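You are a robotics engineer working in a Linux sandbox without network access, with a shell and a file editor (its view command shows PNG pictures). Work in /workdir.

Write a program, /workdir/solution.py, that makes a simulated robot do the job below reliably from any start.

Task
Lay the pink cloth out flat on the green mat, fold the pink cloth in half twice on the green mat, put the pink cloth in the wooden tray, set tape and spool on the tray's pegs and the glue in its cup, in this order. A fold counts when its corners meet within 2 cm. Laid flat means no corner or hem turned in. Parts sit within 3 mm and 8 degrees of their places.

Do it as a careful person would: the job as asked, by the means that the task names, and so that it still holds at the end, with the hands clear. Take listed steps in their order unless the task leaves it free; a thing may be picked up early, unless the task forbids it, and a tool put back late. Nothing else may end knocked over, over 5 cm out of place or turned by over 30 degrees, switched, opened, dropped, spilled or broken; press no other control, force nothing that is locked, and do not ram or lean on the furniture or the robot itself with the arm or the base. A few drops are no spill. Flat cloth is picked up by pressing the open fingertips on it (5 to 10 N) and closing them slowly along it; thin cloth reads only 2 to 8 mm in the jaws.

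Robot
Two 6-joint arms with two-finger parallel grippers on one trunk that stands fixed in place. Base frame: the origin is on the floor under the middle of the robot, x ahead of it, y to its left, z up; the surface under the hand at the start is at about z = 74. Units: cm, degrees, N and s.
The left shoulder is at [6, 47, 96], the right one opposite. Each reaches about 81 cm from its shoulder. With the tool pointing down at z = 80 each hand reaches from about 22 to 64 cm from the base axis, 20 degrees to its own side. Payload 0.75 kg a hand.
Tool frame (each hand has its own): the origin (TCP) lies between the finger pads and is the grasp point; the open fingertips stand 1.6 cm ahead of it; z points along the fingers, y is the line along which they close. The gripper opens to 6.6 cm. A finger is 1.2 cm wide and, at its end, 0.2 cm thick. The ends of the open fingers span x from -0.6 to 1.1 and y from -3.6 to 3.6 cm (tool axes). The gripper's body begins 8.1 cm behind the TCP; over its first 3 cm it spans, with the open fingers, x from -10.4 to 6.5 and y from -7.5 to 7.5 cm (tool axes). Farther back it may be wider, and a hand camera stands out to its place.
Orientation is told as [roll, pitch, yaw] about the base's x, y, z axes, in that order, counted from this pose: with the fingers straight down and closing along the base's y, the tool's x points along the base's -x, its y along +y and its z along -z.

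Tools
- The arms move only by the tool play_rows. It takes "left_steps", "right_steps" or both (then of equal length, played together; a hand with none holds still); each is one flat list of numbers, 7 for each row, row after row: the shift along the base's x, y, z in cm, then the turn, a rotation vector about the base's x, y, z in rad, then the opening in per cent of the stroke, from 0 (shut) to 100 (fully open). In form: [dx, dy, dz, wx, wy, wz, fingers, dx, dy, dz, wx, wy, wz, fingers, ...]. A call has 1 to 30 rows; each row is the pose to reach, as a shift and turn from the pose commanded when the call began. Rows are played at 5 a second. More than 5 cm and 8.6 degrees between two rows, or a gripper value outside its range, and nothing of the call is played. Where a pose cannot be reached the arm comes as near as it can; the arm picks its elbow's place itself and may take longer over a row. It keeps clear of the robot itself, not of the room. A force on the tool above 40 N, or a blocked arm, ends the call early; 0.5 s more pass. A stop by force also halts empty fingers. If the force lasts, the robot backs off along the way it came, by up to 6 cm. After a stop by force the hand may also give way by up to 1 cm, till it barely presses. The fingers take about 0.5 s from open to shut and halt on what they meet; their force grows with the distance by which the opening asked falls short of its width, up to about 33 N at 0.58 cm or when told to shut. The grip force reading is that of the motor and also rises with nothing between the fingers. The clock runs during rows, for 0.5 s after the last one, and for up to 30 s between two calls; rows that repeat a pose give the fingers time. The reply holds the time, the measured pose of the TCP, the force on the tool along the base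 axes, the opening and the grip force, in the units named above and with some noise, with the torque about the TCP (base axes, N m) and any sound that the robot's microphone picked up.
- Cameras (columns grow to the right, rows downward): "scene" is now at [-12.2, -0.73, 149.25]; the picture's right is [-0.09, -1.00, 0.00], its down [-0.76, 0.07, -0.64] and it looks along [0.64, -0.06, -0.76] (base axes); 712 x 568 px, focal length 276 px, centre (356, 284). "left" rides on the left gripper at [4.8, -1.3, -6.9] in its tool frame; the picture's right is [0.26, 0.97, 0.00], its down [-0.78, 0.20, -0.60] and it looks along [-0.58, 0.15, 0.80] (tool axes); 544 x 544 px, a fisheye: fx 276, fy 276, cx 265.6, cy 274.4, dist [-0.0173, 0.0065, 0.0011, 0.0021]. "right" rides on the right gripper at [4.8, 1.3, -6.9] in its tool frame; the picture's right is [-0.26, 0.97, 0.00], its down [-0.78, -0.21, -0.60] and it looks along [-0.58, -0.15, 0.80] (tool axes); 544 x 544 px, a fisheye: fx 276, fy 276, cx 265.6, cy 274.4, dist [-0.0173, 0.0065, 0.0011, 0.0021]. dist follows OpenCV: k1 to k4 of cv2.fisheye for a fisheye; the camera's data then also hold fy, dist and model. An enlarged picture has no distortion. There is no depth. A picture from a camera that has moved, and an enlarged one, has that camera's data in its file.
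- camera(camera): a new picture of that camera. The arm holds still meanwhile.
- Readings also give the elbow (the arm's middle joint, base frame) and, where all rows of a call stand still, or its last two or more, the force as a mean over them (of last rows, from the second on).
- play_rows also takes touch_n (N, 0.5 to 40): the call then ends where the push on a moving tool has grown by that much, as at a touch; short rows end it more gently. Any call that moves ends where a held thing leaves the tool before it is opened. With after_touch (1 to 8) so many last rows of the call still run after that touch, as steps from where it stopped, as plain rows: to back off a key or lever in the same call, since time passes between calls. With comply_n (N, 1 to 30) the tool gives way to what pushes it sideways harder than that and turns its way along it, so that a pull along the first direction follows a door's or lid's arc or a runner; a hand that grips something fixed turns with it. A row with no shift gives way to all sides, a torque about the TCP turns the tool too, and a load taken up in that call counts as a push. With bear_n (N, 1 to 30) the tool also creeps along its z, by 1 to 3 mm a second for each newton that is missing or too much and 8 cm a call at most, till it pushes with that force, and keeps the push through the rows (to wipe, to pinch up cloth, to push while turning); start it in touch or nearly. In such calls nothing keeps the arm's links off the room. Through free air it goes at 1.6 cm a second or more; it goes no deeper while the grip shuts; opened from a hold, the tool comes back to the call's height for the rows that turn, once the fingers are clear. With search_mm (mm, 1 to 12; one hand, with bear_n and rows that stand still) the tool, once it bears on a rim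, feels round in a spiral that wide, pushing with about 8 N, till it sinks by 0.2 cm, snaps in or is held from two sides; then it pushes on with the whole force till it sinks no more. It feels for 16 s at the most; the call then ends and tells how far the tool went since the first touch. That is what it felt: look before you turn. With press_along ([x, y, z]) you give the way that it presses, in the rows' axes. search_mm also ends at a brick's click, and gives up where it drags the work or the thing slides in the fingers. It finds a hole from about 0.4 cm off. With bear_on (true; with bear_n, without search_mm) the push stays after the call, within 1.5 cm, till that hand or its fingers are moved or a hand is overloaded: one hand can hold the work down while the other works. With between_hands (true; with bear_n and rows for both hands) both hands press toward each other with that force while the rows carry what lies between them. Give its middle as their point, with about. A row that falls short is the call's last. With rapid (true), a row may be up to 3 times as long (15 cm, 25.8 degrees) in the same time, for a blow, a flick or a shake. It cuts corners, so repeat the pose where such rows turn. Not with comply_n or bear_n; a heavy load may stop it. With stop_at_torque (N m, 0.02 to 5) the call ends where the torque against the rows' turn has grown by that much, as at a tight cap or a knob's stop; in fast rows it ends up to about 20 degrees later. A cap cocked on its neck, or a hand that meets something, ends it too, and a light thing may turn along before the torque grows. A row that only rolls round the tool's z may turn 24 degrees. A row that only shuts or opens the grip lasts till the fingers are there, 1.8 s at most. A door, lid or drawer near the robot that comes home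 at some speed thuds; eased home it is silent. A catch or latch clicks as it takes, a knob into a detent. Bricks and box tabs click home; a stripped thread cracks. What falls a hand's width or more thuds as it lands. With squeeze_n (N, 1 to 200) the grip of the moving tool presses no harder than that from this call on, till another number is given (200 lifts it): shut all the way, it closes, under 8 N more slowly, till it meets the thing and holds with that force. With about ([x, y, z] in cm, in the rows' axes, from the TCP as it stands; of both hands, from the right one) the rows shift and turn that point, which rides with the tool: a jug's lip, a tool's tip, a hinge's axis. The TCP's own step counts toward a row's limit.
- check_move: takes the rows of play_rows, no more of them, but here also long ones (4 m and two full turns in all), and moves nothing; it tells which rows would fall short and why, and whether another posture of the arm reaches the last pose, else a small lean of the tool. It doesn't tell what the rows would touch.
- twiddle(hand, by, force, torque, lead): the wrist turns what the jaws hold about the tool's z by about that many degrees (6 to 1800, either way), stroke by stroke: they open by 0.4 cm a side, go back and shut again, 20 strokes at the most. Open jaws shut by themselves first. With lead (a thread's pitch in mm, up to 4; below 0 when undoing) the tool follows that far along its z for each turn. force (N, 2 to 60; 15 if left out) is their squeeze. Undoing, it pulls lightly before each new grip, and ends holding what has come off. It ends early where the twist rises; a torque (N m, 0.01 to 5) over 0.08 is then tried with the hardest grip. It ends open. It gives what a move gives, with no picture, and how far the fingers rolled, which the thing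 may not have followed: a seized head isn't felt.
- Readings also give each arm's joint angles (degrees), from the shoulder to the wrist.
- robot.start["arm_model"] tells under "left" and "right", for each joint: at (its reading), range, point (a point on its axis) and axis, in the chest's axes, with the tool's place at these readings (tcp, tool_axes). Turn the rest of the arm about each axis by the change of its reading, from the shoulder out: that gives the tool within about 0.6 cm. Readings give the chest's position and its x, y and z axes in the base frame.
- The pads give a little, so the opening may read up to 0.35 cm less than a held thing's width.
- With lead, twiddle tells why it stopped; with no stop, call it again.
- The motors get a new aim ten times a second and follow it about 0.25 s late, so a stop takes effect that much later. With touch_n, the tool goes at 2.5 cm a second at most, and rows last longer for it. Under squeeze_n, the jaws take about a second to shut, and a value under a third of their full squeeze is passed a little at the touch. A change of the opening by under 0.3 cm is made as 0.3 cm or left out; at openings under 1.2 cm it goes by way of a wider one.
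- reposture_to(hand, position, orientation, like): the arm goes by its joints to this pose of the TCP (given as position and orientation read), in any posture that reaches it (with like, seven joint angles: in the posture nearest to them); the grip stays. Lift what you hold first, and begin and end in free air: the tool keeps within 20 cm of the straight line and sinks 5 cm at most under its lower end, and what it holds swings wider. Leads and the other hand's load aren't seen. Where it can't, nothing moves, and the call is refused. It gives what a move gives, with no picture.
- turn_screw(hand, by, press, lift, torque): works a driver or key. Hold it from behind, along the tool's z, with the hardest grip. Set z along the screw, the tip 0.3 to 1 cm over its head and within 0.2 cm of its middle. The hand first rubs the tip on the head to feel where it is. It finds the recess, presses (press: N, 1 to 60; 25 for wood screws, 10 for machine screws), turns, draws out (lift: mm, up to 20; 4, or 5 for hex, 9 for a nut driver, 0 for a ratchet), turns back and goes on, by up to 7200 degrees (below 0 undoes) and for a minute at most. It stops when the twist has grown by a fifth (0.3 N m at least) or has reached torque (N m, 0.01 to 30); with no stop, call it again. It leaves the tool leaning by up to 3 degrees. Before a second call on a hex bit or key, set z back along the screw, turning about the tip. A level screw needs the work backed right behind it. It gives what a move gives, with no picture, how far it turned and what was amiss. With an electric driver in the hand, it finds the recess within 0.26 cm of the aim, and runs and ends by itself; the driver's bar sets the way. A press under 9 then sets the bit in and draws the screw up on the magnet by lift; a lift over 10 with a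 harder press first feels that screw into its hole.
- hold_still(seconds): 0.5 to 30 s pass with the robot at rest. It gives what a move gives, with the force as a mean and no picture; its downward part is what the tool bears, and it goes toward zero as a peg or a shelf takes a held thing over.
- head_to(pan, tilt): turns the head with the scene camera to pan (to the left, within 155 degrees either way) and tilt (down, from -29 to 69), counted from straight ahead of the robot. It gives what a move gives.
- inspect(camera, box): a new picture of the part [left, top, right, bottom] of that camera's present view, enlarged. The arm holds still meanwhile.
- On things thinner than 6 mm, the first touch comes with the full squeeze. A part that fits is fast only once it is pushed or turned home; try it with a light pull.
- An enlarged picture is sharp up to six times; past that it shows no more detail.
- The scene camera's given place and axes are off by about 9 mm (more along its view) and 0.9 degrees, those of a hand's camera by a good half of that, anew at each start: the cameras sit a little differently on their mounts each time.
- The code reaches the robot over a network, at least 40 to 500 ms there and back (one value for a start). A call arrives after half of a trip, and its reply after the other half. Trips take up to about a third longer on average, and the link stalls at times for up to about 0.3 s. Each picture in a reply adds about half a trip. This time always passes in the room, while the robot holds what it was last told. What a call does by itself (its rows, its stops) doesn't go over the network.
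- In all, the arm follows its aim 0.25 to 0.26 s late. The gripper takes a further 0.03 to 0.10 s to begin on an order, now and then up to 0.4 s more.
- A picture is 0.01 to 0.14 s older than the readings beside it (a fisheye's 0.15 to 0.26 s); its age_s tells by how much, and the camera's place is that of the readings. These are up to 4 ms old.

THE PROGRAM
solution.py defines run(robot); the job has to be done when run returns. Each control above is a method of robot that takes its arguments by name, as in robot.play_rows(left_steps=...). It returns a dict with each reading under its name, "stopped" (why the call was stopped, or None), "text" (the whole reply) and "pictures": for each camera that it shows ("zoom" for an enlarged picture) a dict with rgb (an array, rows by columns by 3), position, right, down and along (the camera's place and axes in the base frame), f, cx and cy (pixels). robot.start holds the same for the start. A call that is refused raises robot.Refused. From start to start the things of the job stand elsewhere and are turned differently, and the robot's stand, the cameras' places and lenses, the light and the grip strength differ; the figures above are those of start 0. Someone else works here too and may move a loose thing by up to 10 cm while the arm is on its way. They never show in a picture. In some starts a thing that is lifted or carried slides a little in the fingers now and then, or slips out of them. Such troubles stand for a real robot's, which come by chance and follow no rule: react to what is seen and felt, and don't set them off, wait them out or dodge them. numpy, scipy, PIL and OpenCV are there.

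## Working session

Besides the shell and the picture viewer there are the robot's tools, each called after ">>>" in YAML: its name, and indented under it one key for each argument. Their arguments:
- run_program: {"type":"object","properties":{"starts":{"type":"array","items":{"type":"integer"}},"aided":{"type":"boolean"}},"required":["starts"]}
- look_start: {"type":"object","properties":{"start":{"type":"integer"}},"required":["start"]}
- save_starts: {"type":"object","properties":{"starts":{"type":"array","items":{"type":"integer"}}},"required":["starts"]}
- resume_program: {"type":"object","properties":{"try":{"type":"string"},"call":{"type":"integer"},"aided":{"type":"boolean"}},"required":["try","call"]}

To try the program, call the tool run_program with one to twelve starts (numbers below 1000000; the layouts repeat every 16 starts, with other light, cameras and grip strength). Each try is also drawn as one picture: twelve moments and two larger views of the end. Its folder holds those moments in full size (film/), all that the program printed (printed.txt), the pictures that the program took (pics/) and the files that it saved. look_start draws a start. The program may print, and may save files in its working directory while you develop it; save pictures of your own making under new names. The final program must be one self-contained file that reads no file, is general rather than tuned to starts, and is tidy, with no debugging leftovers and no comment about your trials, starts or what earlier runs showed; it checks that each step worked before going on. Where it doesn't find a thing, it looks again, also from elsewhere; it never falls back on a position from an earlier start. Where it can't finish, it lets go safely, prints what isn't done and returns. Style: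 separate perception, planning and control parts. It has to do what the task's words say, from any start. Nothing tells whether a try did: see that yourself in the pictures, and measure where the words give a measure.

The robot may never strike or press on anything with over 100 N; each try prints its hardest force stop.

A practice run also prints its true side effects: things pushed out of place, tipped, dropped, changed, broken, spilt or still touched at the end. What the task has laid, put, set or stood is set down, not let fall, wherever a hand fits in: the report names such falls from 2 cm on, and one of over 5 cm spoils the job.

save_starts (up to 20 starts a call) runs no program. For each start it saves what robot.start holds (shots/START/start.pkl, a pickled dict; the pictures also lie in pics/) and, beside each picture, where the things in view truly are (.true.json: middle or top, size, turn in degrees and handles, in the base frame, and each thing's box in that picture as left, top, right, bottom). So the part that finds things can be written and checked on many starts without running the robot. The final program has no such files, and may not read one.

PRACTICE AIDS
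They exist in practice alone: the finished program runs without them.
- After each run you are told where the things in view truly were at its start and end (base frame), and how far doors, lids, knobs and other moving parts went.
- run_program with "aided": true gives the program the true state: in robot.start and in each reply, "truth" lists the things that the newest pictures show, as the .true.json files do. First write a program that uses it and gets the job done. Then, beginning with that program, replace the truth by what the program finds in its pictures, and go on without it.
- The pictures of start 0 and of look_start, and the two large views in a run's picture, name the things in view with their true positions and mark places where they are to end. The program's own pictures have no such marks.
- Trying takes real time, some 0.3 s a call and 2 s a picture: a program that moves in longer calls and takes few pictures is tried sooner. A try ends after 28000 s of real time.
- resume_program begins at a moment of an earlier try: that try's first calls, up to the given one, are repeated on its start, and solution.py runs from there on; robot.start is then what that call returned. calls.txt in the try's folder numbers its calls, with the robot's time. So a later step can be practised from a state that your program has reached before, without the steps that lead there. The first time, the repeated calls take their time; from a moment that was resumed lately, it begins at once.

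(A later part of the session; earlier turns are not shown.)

```bash
cd /workdir; cat src/40_arm.py src/50_plan.py
```

```text
# ======================================================================== arm model

class Place(NamedTuple):
    """Where a hand is to be: its fingertips, its front's heading, and the fingers' tilt to the front and left."""
    p: np.ndarray
    heading: float
    tilt: float = 0.0
    roll: float = 0.0

    def moved(self, shift):
        return self._replace(p=self.p + shift)

    def at_height(self, z):
        return self._replace(p=at(self.p, z))


class Arm:
    """Kinematics of one arm, and the errors of its readings as learnt from views of the mat."""

    # Joint zeros (6), give under gravity (3), base shift (3), camera shift (3) and turn (3).
    USUAL = np.r_[np.radians([0, 1.0, -1.2, 0, 0, 0, -0.6, 1.9, 0.0]), np.zeros(9)]
    SPREAD = np.r_[np.radians([1.5, 1, 1, 4, 3, 4, 0.3, 0.4, 0.3]), 1.5, 1.5, 0.3, 0.7, 0.7, 0.9,
                   np.radians([0.4, 0.4, 0.4])]
    FRICTION = np.radians([0.22, 0.68, 0.52, 0.3, 0.42, 0.28])
    WRIST_REACH = 58.3
    MOST_SPIN = 145.0

    def __init__(self, side, start):
        model = start["arm_model"][side]
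        points = np.array(model["point"], float)
        self.shoulder = np.array(start["chest position"], float) + points[1]
        self.upper, self.fore = norm(points[3] - points[1]), norm(points[5] - points[3])
        self.hand = norm(np.array(model["tcp"]) - points[5])
        self.side = side
        p, R = self.read_pose(start)
        camera = View(start["pictures"][side])
        self.mount_p, self.mount_R = R.T @ (camera.p - p), R.T @ camera.R
        self.errors = self.USUAL.copy()
        self.sightings, self.tip_rays = [], []

    def read_pose(self, reply):
        return (np.array(reply[self.side + "_position"], float),
                turn("xyz", reply[self.side + "_orientation"]) @ TOOL_DOWN)

    def forward(self, q):
        q = np.asarray(q, float)
        waist, upper, fore = q[..., 0], q[..., 1], q[..., 1] + q[..., 2]
        R = (Rotation.from_euler("ZY", np.stack([waist, fore], -1))
             * Rotation.from_euler("ZYZ", q[..., 3:])).as_matrix()
        out = self.upper * np.sin(upper) + self.fore * np.sin(fore)
        rise = self.upper * np.cos(upper) + self.fore * np.cos(fore)
        wrist = self.shoulder + np.stack([out * np.cos(waist), out * np.sin(waist), rise], -1)
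        return wrist + self.hand * R[..., 2], R

    def inverse(self, p, R):
        wrist = p - self.hand * R[:, 2] - self.shoulder
        a, b = self.upper, self.fore
        d = min(norm(wrist), a + b - 0.3)
        waist = math.atan2(wrist[1], wrist[0])
        upper = math.atan2(norm(wrist[:2]), wrist[2]) - math.acos((a * a + d * d - b * b) / (2 * a * d))
        elbow = math.pi - math.acos((a * a + b * b - d * d) / (2 * a * b))
        forearm = Rotation.from_euler("ZY", [waist, upper + elbow])
        return np.r_[waist, upper, elbow, (forearm.inv() * Rotation.from_matrix(R)).as_euler("ZYZ")]

    def deviation(self, q, errors):
        """True minus read joint angles."""
        fore = q[..., 1] + q[..., 2]
        hand = 8.0 * np.sin(fore + q[..., 4])
        elbow = self.fore * np.sin(fore) + hand
        shoulder = self.upper * np.sin(q[..., 1]) + elbow
        zero = np.zeros_like(hand)
        give = np.stack([zero, errors[6] * shoulder, errors[7] * elbow, zero, errors[8] * hand, zero], -1)
        return errors[:6] + give / 50.0

    def true_pose(self, q, errors=None):
        errors = self.errors if errors is None else errors
        p, R = self.forward(q + self.deviation(q, errors))
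        return p + errors[9:12], R

    def camera_pose(self, q, errors):
        p, R = self.true_pose(q, errors)
        return p + R @ (self.mount_p + errors[12:15]), R @ turn_by(errors[15:]) @ self.mount_R

    def joints_for(self, place):
        """The joint readings at which the hand truly is at this place."""
        R = self.rotation(place)
        q = self.inverse(place.p - R @ TIPS - self.errors[9:12], R)
        return q - self.deviation(q, self.errors)

    def joints_at(self, view):
        R = view.R @ self.mount_R.T
        return self.inverse(view.p - R @ self.mount_p, R)

    def corrected(self, view):
        return view.posed(*self.camera_pose(self.joints_at(view), self.errors))

    def learn_fingertips(self, view):
        in_tool = view.posed(self.mount_p, self.mount_R)
        self.tip_rays.append(in_tool.rays(find_fingertips(in_tool)))

    def learn(self, view, located):
        """Take in one picture whose true camera pose is known, and fit the errors anew."""
        self.sightings.append((self.joints_at(view), located.p, located.R))
        q, places, axes = (np.array(column) for column in zip(*self.sightings))
        tips = np.array([[TIP_CORNER_X, sign * STROKE / 2, TIP_AHEAD] for sign in (-1, 1)])
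        rays = np.median(self.tip_rays, 0) if self.tip_rays else np.zeros((2, 3))

        def misfit(x):
            errors = self.USUAL + x * self.SPREAD
            p, R = self.camera_pose(q, errors)
            tip_miss = np.cross(rays @ turn_by(errors[15:]).T, tips - self.mount_p - errors[12:15])
            return np.r_[(p - places).ravel() / 0.06, turn_vector(R @ axes.transpose(0, 2, 1)).ravel() / 0.002,
                         tip_miss.ravel() / 0.03, x]

        start = (self.errors - self.USUAL) / self.SPREAD
        self.errors = self.USUAL + least_squares(misfit, start, loss="soft_l1", f_scale=3.0).x * self.SPREAD

    def azimuth(self, p):
        return bearing(np.asarray(p[:2]) - self.shoulder[:2])

    def spin(self, p, heading):
        return wrap(heading - self.azimuth(p))

    def track(self, start, end, turning, count):
        """Joint readings along a straight way on which the hand turns by this much against the arm."""
        places = []
        for u in np.linspace(0.0, 1.0, count):
            p = start.p + u * (end.p - start.p)
            heading = self.azimuth(p) + self.spin(start.p, start.heading) + u * turning
            places.append(Place(p, heading, *(start[2:] + u * np.subtract(end[2:], start[2:]))))
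        return np.unwrap([self.joints_for(place) for place in places], axis=0)

    def way_round(self, start, end):
        """The turn from one heading to another that keeps the last joint within its range."""
        short = wrap(self.spin(end.p, end.heading) - self.spin(start.p, start.heading))
        last = self.track(start, end, short, 5)[-1, 5]
        return short if abs(last) <= math.pi else short + math.copysign(360.0, last)

    def allowed(self, place):
        """The place with the nearest heading that the wrist's last joint can take."""
        spin = np.clip(self.spin(place.p, place.heading), -self.MOST_SPIN, self.MOST_SPIN)
        return place._replace(heading=self.azimuth(place.p) + spin)

    def overreach(self, p, fingers):
        """How far the wrist would be beyond its reach with the fingers pointing this way."""
        wrist = p - (self.hand + TIP_AHEAD) * fingers - self.errors[9:12]
        return np.linalg.norm(wrist - self.shoulder, axis=-1) - self.WRIST_REACH

    def rotation(self, place):
        """The tool's axes at a place, leaning outward by as much as the reach demands."""
        R = turn("ZYX", [place.heading, -place.tilt, place.roll]) @ TOOL_DOWN
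        if self.overreach(place.p, R[:, 2]) <= 0:
            return R
        axis = at(toward(self.azimuth(place.p) - 90.0), 0.0)
        leans = turn_by(np.radians(np.arange(0.0, 85.0, 0.5))[:, None] * axis) @ R
        beyond = np.maximum(self.overreach(place.p, leans[:, :, 2]), 0.0)
        return leans[beyond.argmin()]

    def can_take(self, place):
        """Whether the hand can be at a place with hardly any leaning, and with its wrist's joints well within range."""
        twist, bend, spin = np.degrees(self.joints_for(place)[3:])
        fingers = turn("ZYX", [place.heading, -place.tilt, place.roll]) @ -UP
        return self.overreach(place.p, fingers) < 1.5 and abs(twist) < 115.0 and 12.0 < bend < 120.0 and abs(spin) < 168.0

    def level_tilt(self, p, heading):
        """The least tilt that reaches p with both fingertips equally high, or None."""
        for tilt in sorted(range(-34, 45, 2), key=abs):
            if self.overreach(p, turn("ZY", [heading, -tilt]) @ -UP) <= -0.2:
                return float(tilt)
        return None


# ======================================================================== planning: cloth

PINCH_WIDTH = 6.2
ARCH_WIDTH = 3.4                 # the fingers close to this to raise an arch
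BLADE_WIDTH = 4.2                # their opening while one of them slips under it
ARCH_BERTH = 5.5                 # from a corner to the arch
PINCH_BERTH = 8.0                # a pinch that is nearer to a corner may leave it curled
BITE = 2.4                       # from the edge to the fingertips that hold it
TAIL = 2.0                       # from the corner, along the edge, to fingertips that hold it by its faces
LOOSE_TAIL = 3.0                 # the same at the corner of a flap, which may be curled
ASKEW_TAIL = 7.0                 # the same where a diagonal is to be missed, so that the other corners hang apart
LEAN = 45.0


class Nook(NamedTuple):
    """A corner of the cloth and one of its two edges: the way along that edge, and the way inward from it."""
    xy: np.ndarray
    along: np.ndarray
    inward: np.ndarray

    def point(self, along, depth):
        return self.xy + along * self.along + depth * self.inward


def nook_at(outline, corner, way, distance):
    """The edge that leaves a corner counter-clockwise (1) or clockwise (-1), as it runs at about this distance."""
    edge = np.roll(outline.points, -np.linalg.norm(outline.points - corner.xy, axis=1).argmin(), 0)[::way]
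    lengths = np.linalg.norm(edge - corner.xy, axis=1)
    near, far = (edge[np.argmax(lengths > distance + k * PINCH_WIDTH / 2)] for k in (-1, 1))
    along = unit(far - near)
    return Nook(near + along * ((corner.xy - near) @ along), along, toward(bearing(along) + way * 90.0))


def near_nook(sheet, side):
    """The near corner of a rectangle on this hand's side, with its side edge."""
    near, far, edge = (1, 0, 0) if side == "left" else (2, 3, 2)
    return Nook(sheet.corners[near], unit(sheet.corners[far] - sheet.corners[near]), sheet.inwards[edge])


def standing_on(xy, heading, tilt):
    """The place at which the fingertips' lowest edge touches the mat at this point."""
    edge = turn("ZY", [heading, -tilt]) @ TOOL_DOWN @ [0.55 * np.clip(tilt / 6.0, -1.0, 1.0), 0.0, 0.0]
    return Place(at(xy, MAT_Z) - edge, heading, tilt)


def plan_touch(arm, xy, heading):
    """The most upright place with both fingertips on the mat about this point, or None if it is out of reach."""
    tilt = arm.level_tilt(at(xy, MAT_Z + 3.0), heading)
    if tilt is None or abs(arm.spin(xy, heading)) > Arm.MOST_SPIN:
        return None
    return standing_on(xy, heading, tilt)


class Blade(NamedTuple):
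    """A hand that is rolled over to one side, so that its lower finger can slide under the cloth."""
    arm: Arm
    heading: float
    roll: float

    def place(self, xy, height, width):
        """The hand's place with its lower fingertip this high over a point of the mat."""
        place = Place(at(xy, MAT_Z + height), self.heading, 0.0, self.roll)
        R = self.arm.rotation(place)
        return place.moved(R[:, 1] * np.sign(R[2, 1]) * width / 2 + 0.6 * abs(R[2, 0]) * UP)


def blade_toward(arm, way, roll):
    """The blade whose fingers point along this bearing."""
    return Blade(arm, way - math.copysign(90.0, roll), roll)


class Grip(NamedTuple):
    """How a hand takes the cloth: it presses its open fingertips on it at stand, and closes them.

    With no blade that is a pinch. With one it only raises an arch in the edge; the blade then slips
    under the arch and along to the corner, and holds that by its faces, which leaves no crease.
    """
    side: str
    stand: Place
    cost: float = 0.0
    nook: Nook = None
    blade: Blade = None
    tail: float = TAIL

    def costing(self, more):
        return self._replace(cost=self.cost + more)


def cheapest(grips):
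    return min(filter(None, grips), key=lambda grip: grip.cost, default=None)


def plan_pinch(room, outline, nook, distance, inset=BITE, swings=(0, 180, 20, -20, 160, -160)):
    """The pinch that closes along a nook's edge, this far from its corner, or None."""
    def fingertips(shift):
        return [nook.point(distance + k * PINCH_WIDTH / 2, shift) for k in (-1, 1)]

    def depth(shift):
        return min(inset, *map(outline.depth, fingertips(shift)))

    arm, shift = room.arm, max(np.arange(1.0, 6.0, 0.1), key=lambda s: depth(s) - 0.1 * s)
    cost = 6.0 * outline.roughness([nook.xy, *fingertips(shift)], 1.0) + 3.0 * max(1.5 - depth(shift), 0.0)
    stands = [plan_touch(arm, nook.point(distance, shift), bearing(nook.inward) + swing) for swing in swings]
    return cheapest(Grip(arm.side, stand, cost + (abs(stand.tilt) + abs(arm.spin(stand.p, stand.heading)) / 4.0
                                                  + 8.0 * rank) / 40.0, nook)
                    for rank, stand in enumerate(stands) if stand and room.hand_clearance(stand, PINCH_WIDTH) > 0.3)


def plan_bite(room, outline, nook, berth=ARCH_BERTH, tail=TAIL, inset=BITE, either_way=False):
    """The grip on a nook's edge by its faces, or None. The hand leans to its own side, unless either way will do."""
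    arch = plan_pinch(room, outline, nook, berth, inset, (0, 180, 15, -15, 165, -165))
    if arch is None or outline.depth(nook.point(berth, -3.0)) > -1.5:
        return None
    own = -SIGN[arch.side]
    rolls = [own * LEAN, own * (LEAN - 9.0)] + [-own * LEAN, -own * (LEAN - 9.0), own * (LEAN - 15.0)] * either_way
    for swing, roll in itertools.product((0.0, 15.0, -15.0, 30.0, -30.0), rolls):
        blade = blade_toward(room.arm, bearing(nook.inward) + swing, roll)
        places = (blade.place(nook.point(berth, -3.0), 1.2, BLADE_WIDTH), blade.place(nook.point(berth, -1.5), 0.1, BLADE_WIDTH),
                  blade.place(nook.point(tail, BITE), 0.65, 1.0))
        if all(room.arm.can_take(place) and room.hand_clearance(place, BLADE_WIDTH) > 0.3 for place in places):
            return arch._replace(blade=blade, tail=tail).costing(abs(swing) / 30.0 + (LEAN - abs(roll)) / 20.0)
    return None


def corner_grips(room, outline, corner, tail, cost):
    """The best grip by the faces and the best pinch on each edge of a loose corner; a pinch may catch other layers."""
    def bite(way, berth):
        grip = plan_bite(room, outline, nook_at(outline, corner, way, berth), berth, tail, either_way=True)
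        return grip and grip.costing(0.2 * (berth - ARCH_BERTH))

    def pinch(way, berth):
        grip = plan_pinch(room, outline, nook_at(outline, corner, way, berth), berth)
        return grip and grip.costing(4.0 + 0.5 * (PINCH_BERTH - berth))

    grips = [cheapest(bite(way, berth) for berth in {max(ARCH_BERTH, tail), ASKEW_TAIL}) for way in (1, -1)]
    grips += [cheapest(pinch(way, berth) for berth in (PINCH_BERTH, PINCH_BERTH - 2.0)) for way in (1, -1)]
    return [grip.costing(cost + max(corner.angle - 95.0, 0.0) / 20.0) for grip in grips if grip]


def heap_grips(room, outline, preferred):
    """Grips on a heap; smooth flaps that stand out cost least, as do those in the preferred direction."""
    def cost(corner):
        offset = corner.xy - outline.middle
        return max(corner.angle - 70.0, 0.0) / 40.0 - 0.1 * norm(offset) - 0.2 * offset @ preferred

    corners = sorted(outline.corners(150.0), key=cost)[:5] or [outline.farthest(lambda p: -p[:, 0])]
    return [grip for corner in corners for grip in corner_grips(room, outline, corner, LOOSE_TAIL, cost(corner))]


def far_tip(outline, held):
    return outline.farthest(lambda p: np.linalg.norm(p - held, axis=1))


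def tip_grips(room, outline, held, tail):
    """Grips on the corners of a trail that lie farthest from where it was held."""
    tip = far_tip(outline, held)
    corners = [tip] + [corner for corner in outline.corners() if norm(corner.xy - tip.xy) > 3.0]
    shortfalls = [norm(tip.xy - held) - norm(corner.xy - held) for corner in corners]
    return [grip for corner, short in zip(corners, shortfalls) if short < 4.0
            for grip in corner_grips(room, outline, corner, tail, 0.6 * short)]


def trailing_grips(room, outline, held, other):
    """Grips on the corners of a cloth laid down from two points; best is a neighbour of the corner still held."""
    along = unit(other - held)
    deepest = np.abs(cross2(along, outline.points - held)).max()
    grips = []
    for corner in outline.corners(155.0):
        offset = corner.xy - held
        depth, beyond = abs(cross2(along, offset)), max(norm(offset) - CLOTH, 0.0)
        if norm(offset) > 17.0 and depth > 0.6 * deepest:
            cost = 0.2 * (offset @ along) + 0.6 * (deepest - depth) + 1.2 * beyond
            grips += corner_grips(room, outline, corner, ASKEW_TAIL if beyond > 2.0 else LOOSE_TAIL, cost)
    return grips


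def open_ends(outline):
    """The hems that are likely to be whole ends, each with the bearing that it faces.

    The far end is where the hands let go last; unless the cloth is nearly open, its edge is a crease.
    """
    ends = [(wrap(bearing(hem.second.xy - hem.first.xy) - 90.0), hem) for hem in find_hems(outline) if hem.doubt < 11.0]
    return [(facing, hem) for facing, hem in ends if abs(facing) > 60.0 or outline.area > 0.85 * CLOTH ** 2]


def end_grips(rooms, outline):
    """The best pair of grips on the side hems at one end of the cloth, or None; the near end is preferred."""
    options = []
    for facing, hem in open_ends(outline):
        corners = [(hem.first, -1), (hem.second, 1)][::1 if abs(facing) > 60.0 else -1]
        awkward = np.interp(abs(facing), (20.0, 90.0, 160.0), (2.5, 5.0, 0.0))
        bites = [plan_bite(rooms[side], outline, nook_at(outline, *corner, ARCH_BERTH)) for side, corner in zip(SIDES, corners)]
        pinches = [plan_pinch(rooms[side], outline, nook_at(outline, *corner, PINCH_BERTH), PINCH_BERTH)
                   for side, corner in zip(SIDES, corners)]
        options += [(hem.doubt + awkward + extra + sum(grip.cost for grip in grips), grips)
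                    for extra, grips in ((0.0, bites), (6.0, pinches))
                    if all(grips) and norm(grips[0].stand.p - grips[1].stand.p) > 20.5]
    return min(options, key=lambda option: option[0])[1] if options else None


def room_on_mat(mat, handy, half_size):
    """The middle, nearest to a handy point, for a thing that is to lie well within the mat."""
    room = MAT_HALF - 2.5 - np.asarray(half_size)
    return mat.to_base(np.clip(mat.to_local(handy), -room, room))


def sideways_place(side, p, heading, phase):
    """A hand that leans to its own side, and is turned about its fingers by phase, its top going forward."""
    R = turn("ZYX", [heading, 0.0, -SIGN[side] * LEAN]) @ TOOL_DOWN @ turn("z", -SIGN[side] * phase)
    heading, pitch, roll = Rotation.from_matrix(R @ TOOL_DOWN).as_euler("ZYX", degrees=True)
    return Place(p, heading, -pitch, roll)
```

```bash
cd /workdir; cat src/55_part_plan.py src/60_control.py
```

```text
# ======================================================================== planning: parts

class Room:
    """What stands about the mat, for telling how clear of it one arm's hand and its load stay."""
    DECK = (19.3, 83.6)          # the robot's own deck ends at this x, and is this high

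    def __init__(self, arm, tray, standing, other_hand):
        self.arm, self.tray = arm, tray
        self.posts = [(foot, part.radius, foot[2] + part.height) for part, foot in standing.items()]
        self.posts += [(tray.to_base(part.seat), radius, TRAY_Z + part.lip) for part, radius in zip(PARTS, (1.2, 0.5, 2.3))]
        self.posts += [(arm.shoulder, 9.0, arm.shoulder[2]), (other_hand, 8.0, math.inf)]

    def clearance(self, points):
        z = points[:, 2]
        gaps = [np.maximum(np.linalg.norm(points[:, :2] - xy[:2], axis=1) - radius, z - top) for xy, radius, top in self.posts]
        gaps.append(np.maximum(np.abs(self.tray.to_local(points)).max(1) - TRAY_HALF, z - TRAY_RIM_Z))
        gaps.append(np.maximum(points[:, 0] - self.DECK[0], z - self.DECK[1]))
        return float(np.min(gaps))

    def hand_clearance(self, place, opening):
        fingers = [(x * (0.65 + 0.28 * h), side * (opening / 2 + thick * min(0.25 + 0.38 * h, 2.6)), -h)
                   for h in (0.0, 1.2, 2.5, 4.0, 6.0, 8.0) for x in (-1, 0, 1) for side in (-1, 1) for thick in (0, 1)]
        body = [(x, y * half, -9.7) for x, half in ((-10.7, 3.0), (-7.0, 4.0), (-3.0, 7.5), (0.0, 7.5), (3.0, 7.5))
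                for y in (-1.0, -0.5, 0.0, 0.5, 1.0)]
        camera = [(x, y, -7.5) for x in (4.0, 6.2) for y in (-3.0, 0.0, 3.0)]
        return self.clearance(place.p + np.array(fingers + body + camera) @ self.arm.rotation(place).T)

    def grasp(self, part, foot):
        """The grasp from above that stays clearest, is little tilted and needs little turning afterwards."""
        def merit(place):
            clearance = min(self.hand_clearance(place.moved(rise * UP), grasp_opening(part)) for rise in (0.0, 2.0, 4.0))
            return min(clearance, 1.3) - abs(place.tilt) / 60.0 - abs(place.heading - self.tray.yaw) / 200.0

        places = [Place(foot + part.grip * UP, heading, tilt) for heading in range(-105, 106, 15) for tilt in (0, -10, -20)]
        return max(places, key=merit)

    def route(self, part, start, end):
        """Places that take a held part round whatever stands between, staying low for as long as they can."""
        def clearance(path):
            ring = np.array([at(part.radius * toward(a), z - part.grip) for a in range(0, 360, 30) for z in (0.0, part.height)])
            places = [Place(*(np.add(m, u * np.subtract(n, m)) for m, n in zip(a, b)))
                      for a, b in zip([start] + path, path) for u in np.linspace(0.1, 1.0, 10)]
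            return min(min(self.clearance(place.p + ring), self.hand_clearance(place, 2 * part.radius)) for place in places)

        way, options = unit((end.p - start.p)[:2]), []
        for level, aside, back in itertools.product((0.0, 1.5, 7.0), (0.0, 4.0, -4.0, 8.0, -8.0), (5.5, 11.0)):
            via = end._replace(p=at(end.p[:2] - back * way + aside * way[::-1] * [-1, 1], end.p[2] + level))
            for rise in (start.p[2] + 1.3, via.p[2]):
                path = [start.at_height(rise), via._replace(heading=(start.heading + end.heading) / 2), end.moved(level * UP), end]
                options.append((clearance(path[:3]), path))
                if options[-1][0] > 0.3:
                    return path
        return max(options, key=lambda option: option[0])[1]


def grasp_opening(part):
    return min(2 * part.radius + 1.7, STROKE)

# ======================================================================== control

class Rig:
    """Moves the hands in true coordinates and takes calibrated pictures."""

    def __init__(self, robot):
        self.robot, self.reply = robot, robot.start
        self.arms = {side: Arm(side, robot.start) for side in SIDES}
        self.lag = {side: np.zeros(6) for side in SIDES}
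        self.opening = {side: STROKE for side in SIDES}
        self.empty = {side: 0.0 for side in SIDES}
        self.aim = {}
        for side, arm in self.arms.items():
            p, R = arm.read_pose(robot.start)
            self.aim[side] = Place(p + R @ TIPS, bearing(-R[:, 0]))
        self.scene = View(robot.start["pictures"]["scene"])
        self.mat = self.tray = None
        self.standing = {}

    # ---- readings

    def joints(self, side):
        arm = self.arms[side]
        return arm.inverse(*arm.read_pose(self.reply))

    def pose(self, side):
        return self.arms[side].true_pose(self.joints(side))

    def place(self, side):
        return self.aim[side]._replace(p=self.tips(side))

    def tips(self, side):
        p, R = self.pose(side)
        return p + R @ TIPS

    def width(self, side):
        return self.reply[side + "_width"]

    # ---- pictures

    def scene_view(self, points):
        """An enlarged picture of the scene camera that shows these points."""
        pixels = self.scene.pixels(points)
        size = np.array(self.scene.rgb.shape[1::-1])
        box = np.r_[np.clip(pixels.min(0), 0, size - 20), np.clip(pixels.max(0), 20, size)]
        reply = self.robot.inspect(camera="scene", box=[int(v) for v in box])
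        return View(reply["pictures"]["zoom"]).posed(self.scene.p, self.scene.R)

    def table_view(self, centre, half, height=5.0):
        half = np.broadcast_to(half, 2)
        return self.scene_view([at(centre[:2] + half * [i, j], z) for i in (-1, 1) for j in (-1, 1)
                                for z in (TABLE_Z, TABLE_Z + height)])

    def hand_view(self, side, learn=False):
        """A hand camera's picture; with learn, the mat in it also refines the arm's model."""
        arm = self.arms[side]
        view = View(self.robot.camera(camera=side)["pictures"][side])
        if learn:
            guess = arm.corrected(view)
            located = locate_on_mat(guess, self.mat)
            if located and (len(arm.sightings) < 3 or norm(located.p - guess.p) < 1.0):
                if len(arm.tip_rays) < 5 and self.width(side) > STROKE - 0.1:
                    arm.learn_fingertips(view)
                arm.learn(view, located)
        return arm.corrected(view)

    def survey(self):
        """Finds the tray, to the right of the mat, and the feet of the parts; the right hand is to be parked."""
        centre = self.mat.to_base([0.0, -38.0])
        for half in ((28.0, 30.0), (36.0, 42.0)):
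            view = self.table_view(centre, half, 10.0)
            tray = find_tray(view, centre)
            if tray is not None:
                break
            self.go("right", self.rest_place("right").moved([-6.0, -14.0, 6.0]))
        else:
            raise Trouble("the tray is not in view")
        self.tray, self.standing = tray, {}
        for part in PARTS:
            foot = find_part(view, part, tray.to_base([-14.0, 0.0]), 32.0)
            if foot is not None and self.level_at(foot) != TABLE_Z:
                foot = find_part(view, part, foot, 2.0, self.level_at(foot))
            if foot is not None:
                self.standing[part] = foot

    def level_at(self, xy):
        x, y = self.tray.to_local(xy)
        if TRAY_NEAR - 1.0 < x < TRAY_HALF and abs(y) < TRAY_HALF + 1.0:
            return TRAY_Z
        return MAT_Z if np.abs(self.mat.to_local(xy)).max() < MAT_HALF else TABLE_Z

    def room(self, side):
        return Room(self.arms[side], self.tray, self.standing, self.tips(OTHER[side]))

    # ---- motion

    def _leg(self, starts, ends, speed):
        """Joint readings for the rows of one straight leg, the same number for each hand."""
        turns = {s: self.arms[s].way_round(starts[s], ends[s]) for s in ends}
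        size = max(max(norm(ends[s].p - starts[s].p), abs(turns[s]) / 3,
                       norm(np.subtract(ends[s][2:], starts[s][2:])) / 3) for s in ends)
        count = 2 + int(size / 1.5)
        tracks, effort = {}, np.full(count - 1, 1e-6)
        for side, end in ends.items():
            tracks[side] = self.arms[side].track(starts[side], end, turns[side], count)
            p, R = self.arms[side].forward(tracks[side])
            angles = np.linalg.norm(turn_vector(R[1:] @ R[:-1].transpose(0, 2, 1)), axis=1)
            effort = np.max([effort, np.linalg.norm(np.diff(p, axis=0), axis=1) / speed, np.degrees(angles) / 6.8], 0)
        run = np.r_[0.0, np.cumsum(effort)]
        marks = np.linspace(0.0, run[-1], math.ceil(run[-1]) + 1)
        return {s: np.array([np.interp(marks, run, joint) for joint in t.T]).T for s, t in tracks.items()}

    def _commands(self, side, track):
        """Commanded joints for a track, led ahead of it by each joint's friction band."""
        now = self.joints(side)
        fade = np.clip(1.0 - np.arange(len(track)) / min(len(track) - 1, 6), 0.0, 1.0)[:, None]
        track = track + fade * (now - track[0])
        lags, anchor = [self.lag[side]], now.copy()
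        for q in track[1:]:
            moves = np.abs(q - anchor) > 0.001
            lags.append(np.where(moves, np.sign(q - anchor) * Arm.FRICTION, lags[-1]))
            anchor[moves] = q[moves]
        self.lag[side] = lags[-1]
        return track + np.array(lags)

    def follow(self, paths, speed=3.6, settle=0, opening=None, may_stop=False, **options):
        """Moves one or both hands through lists of places; speed is in cm a row."""
        starts, legs = {side: self.place(side) for side in paths}, []
        for ends in zip(*paths.values()):
            ends = dict(zip(paths, ends))
            legs.append(self._leg(starts, ends, speed))
            starts = ends
        poses = {}
        for side in paths:
            track = np.vstack([legs[0][side][:1]] + [leg[side][1:] for leg in legs])
            poses[side] = self._commands(side, track)
            self.aim[side] = starts[side]
            if opening is not None:
                self.opening[side] = opening
        while self._too_long(poses).any():
            gaps = np.nonzero(self._too_long(poses))[0]
            poses = {s: np.insert(q, gaps + 1, (q[gaps] + q[gaps + 1]) / 2, 0) for s, q in poses.items()}
        poses = {s: self.arms[s].forward(np.vstack([q] + [q[-1:]] * settle)) for s, q in poses.items()}
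        count = len(next(iter(poses.values()))[0]) - 1
        bounds = np.linspace(0, count, math.ceil(count / 30) + 1).round().astype(int)
        for first, last in zip(bounds[:-1], bounds[1:]):
            rows = {side: np.c_[p[first + 1:last + 1] - p[first], turn_vector(R[first + 1:last + 1] @ R[first].T),
                                np.full(last - first, self.opening[side])] for side, (p, R) in poses.items()}
            stopped = self.play(rows, **options)
            if stopped:
                for side in paths:
                    self.lag[side] = np.zeros(6)
                    self.aim[side] = self.place(side)._replace(heading=bearing(self.pose(side)[1][:, 1]) - 90.0)
                if may_stop:
                    return stopped
                raise Trouble(stopped)
        return None

    def _too_long(self, commands):
        long = False
        for side, q in commands.items():
            p, R = self.arms[side].forward(q)
            turns = np.linalg.norm(turn_vector(R[1:] @ R[:-1].transpose(0, 2, 1)), axis=1)
            long = long | (np.linalg.norm(np.diff(p, axis=0), axis=1) > 4.9) | (np.degrees(turns) > 8.4)
        return long

    def play(self, rows, **options):
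        """Plays rows whose last column is the opening in cm; returns why it stopped, if it did."""
        scale = [1, 1, 1, 1, 1, 1, 100.0 / STROKE]
        steps = {side + "_steps": [round(float(v), 5) for v in (np.asarray(r) * scale).ravel()]
                 for side, r in rows.items()}
        self.reply = self.robot.play_rows(**steps, **options)
        return self.reply["stopped"]

    def go(self, side, *places, **options):
        return self.follow({side: places}, **options)

    def reach(self, side, place, tolerance, tries=3, speed=2.0):
        """Goes to a place and corrects until the hand is there."""
        for _ in range(tries):
            if norm(self.tips(side) - place.p) < tolerance:
                break
            self.go(side, place, settle=1, speed=speed)

    def home_in(self, places, tolerance, slack=0.0):
        """Comes down to places the same way each time, so that the joints' friction repeats, till they are met.

        Up to slack is borne in other directions than that in which the fingers close.
        """
        def is_met(side, place):
            miss = self.tips(side) - place.p
            return abs(miss[:2] @ toward(place.heading + 90.0)) < tolerance and norm(miss) < max(tolerance, slack)

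        for _ in range(4):
            backs = {side: at(0.8 * toward(self.arms[side].azimuth(p.p) + 140.0), 1.1) for side, p in places.items()}
            self.follow({side: [p.moved(backs[side])._replace(roll=p.roll + 1.5), p] for side, p in places.items()},
                        speed=0.7, settle=1)
            places = {side: place for side, place in places.items() if not is_met(side, place)}
            if not places:
                break

    def sink(self, side, depth, **options):
        """Goes slowly straight down, with no allowance for joints that turn round."""
        depths = np.linspace(0.0, depth, 2 + int(depth / 0.2))[1:]
        return self.play({side: [[0, 0, -d, 0, 0, 0, self.opening[side]] for d in depths]}, **options)

    def fingers(self, sides, *openings, **options):
        """Works the fingers through these openings while the hands stand still."""
        for side in sides:
            self.opening[side] = openings[-1]
        return self.play({side: [[0, 0, 0, 0, 0, 0, w] for w in openings] for side in sides}, **options)

    def rest_place(self, side):
        p = at(self.arms[side].shoulder[:2] + 27.0 * toward(-SIGN[side] * 8.0), 102.0)
        return Place(p, self.arms[side].azimuth(p))

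    def way_up(self, side, z):
        """Places that lift a hand to at least this height, and then to where it can turn clear of the other one."""
        start, away = self.place(side), (self.tips(side) - self.tips(OTHER[side]))[:2]
        top = start.at_height(max(start.p[2], z))
        return [start.at_height(min(start.p[2] + 4.0, top.p[2])), top.moved(at(unit(away) * np.clip(27.0 - norm(away), 0.0, 8.0), 0.0))]

    def park(self, *sides):
        """Lifts open hands and takes them out of the scene camera's way."""
        paths = {side: self.way_up(side, 86.0) + [self.rest_place(side)] for side in sides
                 if norm(self.tips(side) - self.rest_place(side).p) > 2.0}
        if paths:
            self.follow(paths)

    def press(self, slides, force):
        """Presses the fingertips on the table and slides them along it."""
        steps = int(np.clip(max(map(norm, slides.values())) / 0.7, 7, 17))
        shares = np.r_[np.zeros(11), np.linspace(0.0, 1.0, steps + 1)[1:], 1.0, 1.0]
        rows = {side: [[*(share * slide), 0, 0, 0, 0, self.opening[side]] for share in shares]
                for side, slide in slides.items()}
        return self.play(rows, bear_n=force, press_along=DOWNWARD)

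    def gather(self, sides, force, opening=0.0):
        """Presses the open fingertips on the table and closes them slowly along it."""
        width = self.opening[sides[0]]
        closing = np.linspace(width, opening, 1 + math.ceil((width - opening) / 0.9))
        if self.fingers(sides, *[width] * 11, *closing, opening, opening, bear_n=force, press_along=DOWNWARD):
            self.fingers(sides, opening, opening)

    def shut(self, *sides):
        if self.fingers(sides, 0.0):
            self.fingers(sides, 0.0)

    def holds(self, side):
        return self.opening[side] == 0.0 and self.width(side) > self.empty[side] + 0.105

    def let_go_safely(self):
        """Lowers what the hands hold until it is borne, opens them and takes them away."""
        try:
            for side in SIDES:
                if self.holds(side):
                    self.go(side, self.place(side).at_height(TABLE_Z + 1.5), speed=1.0, touch_n=8.0, may_stop=True)
            self.fingers(SIDES, STROKE)
            self.park(*SIDES)
        except (Trouble, self.robot.Refused) as trouble:
            print("could not take the hands away:", trouble)

    # ---- calibration

    def calibrate(self):
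        """Ties the scene camera and both arms to the mat, whose lines give true poses."""
        self.follow({side: [self.rest_place(side)] for side in SIDES}, opening=0.0, settle=3)
        self.empty = {side: self.width(side) for side in SIDES}
        self.scene = View(self.robot.camera(camera="scene")["pictures"]["scene"])
        mat = find_mat(self.scene)
        if mat is None:
            raise Trouble("the mat is not in view")
        view = self.table_view(mat.origin, MAT_HALF + 4.0, 0.0)
        mat = find_mat(view) or mat
        fit = fit_grid(view, mat.yaw, rough=False)
        if fit is not None:
            R, phase, height = fit
            view = view.posed(at(view.p, MAT_Z + height), turn("z", mat.yaw) @ R)
            mat = mat._replace(origin=(find_mat(view) or mat).origin)
            mat = mat._replace(origin=mat.to_base(wrap(mat.to_local(view.p) - phase, 2.0)))
            self.scene = self.scene.posed(view.p, view.R)
        self.mat = mat
        near = ((-15, 16, 86, 0), (-14, 17, 82, 55), (6, 17, 83, -10), (-3, 15, 79, -45), (-3, 4, 84, -35))
        turns = {"left": (0, 1, 2, 3, 4), "right": (4, 3, 2, 1, 0)}
        for step in range(len(near)):
            paths = {}
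            for side in SIDES:
                x, y, z, spin = near[turns[side][step]]
                p = at(mat.to_base([x, SIGN[side] * y]), z)
                paths[side] = [Place(p, self.arms[side].azimuth(p) + SIGN[side] * spin)]
            self.follow(paths, opening=STROKE, settle=2)
            for side in SIDES:
                self.hand_view(side, learn=True)
        if min(len(arm.sightings) for arm in self.arms.values()) < 2:
            raise Trouble("the hand cameras do not see the mat")
        self.park(*SIDES)
        self.survey()
```

```bash
cd /workdir; cat src/70_spread.py
```

```text
# ======================================================================== the job: cloth

class ClothHands:
    """Finds the cloth, takes hold of it and lets go of it."""
    SCOOP_WIDTH = 3.5

    def __init__(self, rig):
        self.rig = rig

    def holding(self):
        return [side for side in SIDES if self.rig.holds(side)]

    def look(self):
        """The cloth's outline; where it is missing or cut off, the free hands leave and the view widens."""
        rig, centre = self.rig, np.array([47.0, 12.0])
        outline = find_cloth(rig.table_view(centre, (27.0, 48.0)), centre, 60.0)
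        if outline is None or np.abs(outline.points - centre)[:, 1].max() > 47.0:
            rig.park(*[side for side in SIDES if side not in self.holding()])
            outline = find_cloth(rig.table_view(centre * [1, 0], (40.0, 75.0)), centre * [1, 0], 75.0)
        if outline is None:
            raise Trouble("the cloth is not in view")
        return outline

    def hover(self, outline, places, opening):
        """Takes hands to just over these places, and makes sure that a loose cloth still lies as it did."""
        rig, loose = self.rig, not self.holding()
        rig.follow({side: rig.way_up(side, MAT_Z + 9.0) + [place.moved(9.0 * UP), place.moved(3.0 * UP)]
                    for side, place in places.items()}, opening=opening)
        if loose:
            now = find_cloth(rig.table_view(outline.middle, 32.0), outline.middle, 36.0)
            if now is not None and not outline.holds(now, 1.3):
                raise Trouble("the cloth has been moved")

    def take(self, outline, grips, force=6.0):
        """Takes the cloth with these grips, which are of one kind; tells whether all their hands hold it."""
        rig, sides = self.rig, [grip.side for grip in grips]
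        self.hover(outline, {grip.side: grip.stand for grip in grips}, PINCH_WIDTH)
        rig.follow({grip.side: [grip.stand.moved(0.5 * UP)] for grip in grips}, speed=1.2, settle=1)
        if grips[0].blade is None:
            rig.gather(sides, force)
            return self.lift(sides, 3.0)
        rig.gather(sides, force, ARCH_WIDTH)
        self.slip_under(grips)
        return all(rig.holds(side) for side in sides)

    def slip_under(self, grips):
        """Hands that have just raised arches lean over, feel along the table under them, go on to the corners, and shut."""
        rig = self.rig
        arches = {grip.side: (rig.tips(grip.side)[:2] - grip.nook.xy) @ grip.nook.along for grip in grips}
        floors = dict.fromkeys(arches, 0.0)

        def paths(*steps):
            """Each step: the share of the way from the arch to the corner, the depth, the height and the opening."""
            return {grip.side: [grip.blade.place(grip.nook.point(np.interp(u, (0, 1), (arches[grip.side], grip.tail)), depth),
                                                 floors[grip.side] + height, width) for u, depth, height, width in steps]
                    for grip in grips}

        depth, mouth = BITE + 0.1, (0.0, -1.5, 0.7, BLADE_WIDTH)
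        rig.follow({side: [rig.place(side).moved(5.0 * UP)] for side in arches}, speed=1.5)
        rig.follow(paths((0.0, -5.0, 5.0, BLADE_WIDTH), (0.0, -3.0, 1.5, BLADE_WIDTH), mouth),
                   opening=BLADE_WIDTH, speed=2.0, settle=2)
        rig.follow(paths(mouth), speed=1.0, settle=1)
        inside = paths((0.0, depth, 0.0, BLADE_WIDTH))
        rig.press({side: (place.p - rig.tips(side))[:2] for side, (place,) in inside.items()}, 2.0)
        floors.update({side: np.clip(rig.tips(side)[2] - place.p[2], -0.3, 0.6) for side, (place,) in inside.items()})
        rig.follow(paths((0.1, depth, 0.5, BLADE_WIDTH), (1.0, depth, 0.5, BLADE_WIDTH)), speed=0.8, settle=1, may_stop=True)
        rig.follow(paths((1.0, depth, 0.6, 2.0), (1.0, depth, 0.6, 1.0)), opening=2.0, speed=0.8, may_stop=True)
        rig.shut(*arches)

    def scoop_place(self, point, inward, roll):
        """The right hand, leaning back, with its lower fingertip just before this point of an edge."""
        return blade_toward(self.rig.arms["right"], bearing(inward), roll).place(point - 1.3 * inward, 0.7, self.SCOOP_WIDTH)

    def scoop(self, outline, point, inward, roll, push):
        """The right hand slides its lower finger under a crease at this point, and shuts."""
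        rig, place = self.rig, self.scoop_place(point, inward, roll)
        self.hover(outline, {"right": place}, self.SCOOP_WIDTH)
        rig.go("right", place, speed=1.5, settle=2)
        rig.reach("right", place, 0.3, tries=1)
        rig.press({"right": push * inward}, 2.0)
        rig.shut("right")

    def lift(self, sides, height):
        """Lifts hands that have just shut on the cloth; tells whether they all hold it."""
        rig = self.rig
        rig.follow({side: [rig.place(side).moved(height * UP)] for side in sides}, speed=1.5, may_stop=True)
        return all(rig.holds(side) for side in sides)

    def release(self, *sides, park=True, gap=1.2):
        """Opens the fingers; those of a hand that is rolled over open only by a gap, and are drawn out backward."""
        rig = self.rig
        rolled = [side for side in sides if abs(rig.aim[side].roll) > 20.0]
        for group, opening in (([side for side in sides if side not in rolled], PINCH_WIDTH),
                               ([side for side in rolled if rig.opening[side] < gap], gap)):
            if group:
                rig.fingers(group, opening)
        if rolled:
            backs = {side: -unit(rig.pose(side)[1][:2, 2]) for side in rolled}
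            rig.follow({side: [rig.place(side).moved(at(d * back, z)) for d, z in ((2.0, 1.0), (4.0, 2.0), (6.0, 6.0))]
                        for side, back in backs.items()}, speed=1.2, may_stop=True)
        if park:
            rig.park(*sides)

    def put_down(self):
        """Lowers whatever the hands still hold, and lets go of it."""
        rig, held = self.rig, self.holding()
        if any(rig.tips(side)[2] > MAT_Z + 4.0 for side in held):
            rig.follow({side: [rig.place(side).at_height(MAT_Z + 3.0)._replace(tilt=0.0)] for side in held}, may_stop=True)
        self.release(*SIDES)


class Pair:
    """Two upright hands on the cloth, which move like the ends of one bar so that the cloth is never twisted.

    The bar's heading is the way that it faces with the left hand on its left. The drape is the way
    in which the cloth leaves the hands: 0 is ahead, 90 downward and 180 backward.
    """
    drape = 90.0

    def __init__(self, rig):
        self.rig = rig
        left, right = (rig.tips(side)[:2] for side in SIDES)
        self.middle, self.heading, self.span = (left + right) / 2, bearing(left - right) - 90.0, norm(left - right)
        self.offsets = {side: rig.aim[side].heading - self.heading for side in SIDES}

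    def hand_place(self, side, p, heading, drape):
        return self.rig.arms[side].allowed(Place(p, heading + self.offsets[side]))

    def places(self, middle, height, drape=90.0, heading=None):
        heading = self.heading if heading is None else heading
        return {side: self.hand_place(side, at(middle + SIGN[side] * toward(heading + 90.0) * self.span / 2, MAT_Z + height),
                                      heading, drape) for side in SIDES}

    def follow(self, *steps, **options):
        self.rig.follow({side: [step[side] for step in steps] for side in SIDES}, **options)
        if not all(self.rig.holds(side) for side in SIDES):
            raise Trouble("the cloth has slipped out")

    def hang(self, middle, height):
        """Lifts the cloth clear of the table and turns the bar square to the mat."""
        turning = wrap(self.rig.mat.yaw - self.heading)
        steps = [self.places(self.middle + u * (middle - self.middle), np.interp(u, (0, 1), (12.0, height)),
                             np.interp(u, (-0.3, 0.7), (self.drape, 90.0)), self.heading + u * turning)
                 for u in (0.1, 0.35, 0.7, 1.0)]
        self.heading += turning
        self.follow({side: self.rig.place(side).moved(4.0 * UP) for side in SIDES}, *steps, speed=3.0, settle=1)

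    def stretch(self, most):
        """Draws the hands apart until the cloth between them is taut, or this long."""
        rig = self.rig
        for side in 3 * SIDES:
            before = self.span
            if before > most - 2.0:
                self.span = max(before, min(before + 1.0, most))
                return
            rig.fingers([side], *[0.0] * 10, bear_n=2.0, press_along=[0, SIGN[side], 0])
            self.span = norm(rig.tips("left") - rig.tips("right"))
            if self.span - before < 1.2:
                self.span -= 0.5
                return


class LeaningPair(Pair):
    """Two hands that hold the corners of one end by their faces; they lean outward and turn over with the cloth."""

    def __init__(self, rig, body):
        """Body is the way along the side hems from the corners that are held."""
        super().__init__(rig)
        self.drape = 0.0 if toward(self.heading) @ body > 0 else 180.0

    def hand_place(self, side, p, heading, drape):
        return sideways_place(side, p, heading, max(drape - self.drape, -60.0))

    def set_down(self, goal, approach):
        """Lays the held end down going forward; the approach gives how far short of the goal it is, its height and drape."""
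        steps = approach + ((2.5, 5.5, 148.0), (0.5, 3.0, 160.0))
        self.follow(*[self.places(goal - short * toward(self.heading), height, drape) for short, height, drape in steps],
                    speed=1.7, settle=1)
        self.follow(self.places(goal, 1.8, 160.0), speed=1.0, settle=1)


class Spreader(ClothHands):
    """Opens the cloth out by hanging it up and laying it down as a trail, from better grips each time."""
    # The way down on which the free hem is only just dragged, so that it cannot tuck itself under.
    DESCENT = ((34.5, 32.5, 90.0), (31.0, 31.0, 90.0), (27.0, 29.0, 90.0), (21.0, 25.0, 93.0), (15.0, 20.0, 98.0),
               (9.5, 13.5, 110.0), (5.5, 8.8, 130.0))
    ONE_LAYER = 0.215            # the most that a single layer reads between the fingers

    def __init__(self, rig, folded):
        super().__init__(rig)
        self.goal = room_on_mat(rig.mat, (47.0, -2.0), CLOTH / 2)
        self.preferred = unit([1.0, 1.0]) * folded       # where a folded cloth has its open corners
        self.lays = 0            # lays from two hands since the cloth was last taken as a heap
        self.near_misses = 0     # lays that left the cloth nearly flat
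        self.heaps = 0           # times that it was taken as a heap
        self.clean = []          # the hands that hold a corner and nothing else, the latest last

    def run(self):
        """Works on the cloth until it lies flat on the mat."""
        for _ in range(40):
            try:
                sheet = Sheet(self.look(), self.rig.mat)
                if self.is_flat(sheet) and self.is_placed(sheet):
                    return
                self.work_on(sheet)
            except Trouble as trouble:
                print("spreading:", trouble)
                self.put_down()
        raise Trouble("the cloth does not lie flat")

    def is_flat(self, sheet):
        """Handling leaves creases, so that small flaws count for less after several lays."""
        return sheet.flaw_as_open() < min(0.8 + 0.15 * self.near_misses, 1.6)

    def is_placed(self, sheet):
        rig = self.rig
        return (sheet.extent < MAT_HALF - 0.3 and norm(sheet.corners.mean(0) - self.goal) < 5.0
                and all(plan_bite(rig.room(side), sheet.outline, near_nook(sheet, side)) for side in SIDES))

    def work_on(self, sheet):
        is_open = sheet.cover > (0.45 if self.lays else 0.6) and self.lays < (10 if sheet.cover > 0.85 else 5)
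        grips = is_open and end_grips({side: self.rig.room(side) for side in SIDES}, sheet.outline)
        if grips:
            self.near_misses += sheet.flaw_as_open() < 2.5
            self.lays += 1
            self.lay_from_end(sheet.outline, grips)
        else:
            self.lays, self.clean = 0, []
            self.find_diagonal(sheet.outline)
            self.find_end()
            self.lays = 1

    def take_one_of(self, sides, outline, find, first=0):
        """One of these hands takes one of the grips that find offers, the cheapest first; returns that hand."""
        for tries in range(first, first + 3):
            grips = sorted((grip for side in sides for grip in find(self.rig.room(side), outline)), key=lambda grip: grip.cost)
            if not grips:
                break
            grip = grips[tries % len(grips)]
            self.clean = [side for side in self.clean if side != grip.side and self.rig.holds(side)]
            if self.take(outline, [grip]):
                thin = self.rig.width(grip.side) < self.rig.empty[grip.side] + self.ONE_LAYER
                self.clean += [grip.side] * bool(grip.blade and grip.tail < ASKEW_TAIL and thin)
                return grip.side
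            self.release(grip.side)
            outline = self.look()
        raise Trouble("the hand found no hold")

    def trail(self, side):
        """Hangs the cloth from one hand and lays it down behind that hand; returns its outline."""
        rig, sign = self.rig, SIGN[side]
        top, low = np.array([27.0, -sign * 13.0, 123.0]), np.array([67.0, sign * 13.0, MAT_Z + 2.0])
        top, low = (Place(p, -sign * 35.0) for p in (top, low))
        rig.go(side, rig.place(side).at_height(max(rig.tips(side)[2], 100.0)), top, settle=3)
        rig.go(side, low.moved(at(4.0 * unit((top.p - low.p)[:2]), 1.5)), low, speed=3.0)
        outline = self.look()
        if not rig.holds(side) or outline.depth(low.p) < -12.0:
            raise Trouble("the cloth has slipped out")
        return outline

    def find_diagonal(self, outline):
        """Passes the trail's tip from hand to hand until they hold it far apart, one of them by a corner alone."""
        side = self.take_one_of(SIDES, outline, lambda room, o: heap_grips(room, o, self.preferred), self.heaps // 2)
        self.heaps, self.preferred = self.heaps + 1, np.zeros(2)
        for trails, least in enumerate((30.0, 30.0, 27.0, 25.0, 25.0)):
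            outline, held = self.trail(side), self.rig.tips(side)[:2]
            length = norm(far_tip(outline, held).xy - held)
            if length < least:
                self.release(side)
                outline = self.look()
            tail = ASKEW_TAIL if self.clean and length > CLOTH + 4.0 else LOOSE_TAIL
            side = self.take_one_of([hand for hand in SIDES if hand not in self.holding()], outline,
                                    lambda room, o: tip_grips(room, o, held, tail))
            if len(self.holding()) == 2:
                if self.clean or trails >= 2:
                    self.clean = self.clean or [side]
                    return
                self.release(OTHER[side])
        raise Trouble("the cloth stays bunched")

    def lay_roughly(self, y, most):
        """Hangs the cloth from both hands, at most this far apart, and lays it down behind them."""
        pair = Pair(self.rig)
        pair.hang(np.array([32.0, y]), CLOTH + 1.0)
        pair.stretch(most)
        pair.follow(pair.places(np.array([25.0, y]), CLOTH), settle=4)
        pair.follow(*[pair.places(np.array([x, y]), z) for x, z in ((33.0, 30.0), (44.0, 22.0), (57.0, 8.0), (64.0, 2.0))],
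                    speed=2.5)
        if pair.span < 19.0:
            raise Trouble("the hands hold the cloth too close together")

    def find_end(self):
        """Lays the cloth from both hands; one keeps its corner and the other takes a trailing one, until a whole end trails."""
        rig, keeper = self.rig, self.clean[-1]
        for lays in range(4):
            picker = OTHER[keeper]
            self.lay_roughly(0.0, CLOTH + 3.0)
            outline, held, other = self.look(), rig.tips(keeper)[:2], rig.tips(picker)[:2]
            if lays == 3 or (outline.area > 0.5 * CLOTH ** 2 and any(abs(facing) > 140.0 for facing, _ in open_ends(outline))):
                break
            self.release(picker, park=False)
            self.take_one_of([picker], outline, lambda room, o: trailing_grips(room, o, held, other))
            keeper = self.clean[-1] if self.clean else picker
        self.release(*SIDES)

    def lay_from_end(self, outline, grips):
        """Hangs the cloth from both corners of one end, and lays it down so that it is drawn smooth at the last."""
        if not self.take(outline, grips):
            raise Trouble("a corner is not in the hand")
        if grips[0].blade is None:
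            self.lay_roughly(0.0, CLOTH - 2 * BITE)
        else:
            pair, ahead = LeaningPair(self.rig, grips[0].nook.along), toward(self.rig.mat.yaw)
            end = self.goal + (CLOTH / 2 - TAIL) * ahead
            pair.hang(end - 31.0 * ahead, CLOTH + 1.5)
            pair.stretch(CLOTH - 2 * BITE)
            pair.follow(pair.places(end - 37.5 * ahead, CLOTH + 1.0), speed=2.0, settle=4)
            pair.set_down(end, self.DESCENT)
        self.release(*SIDES)
```

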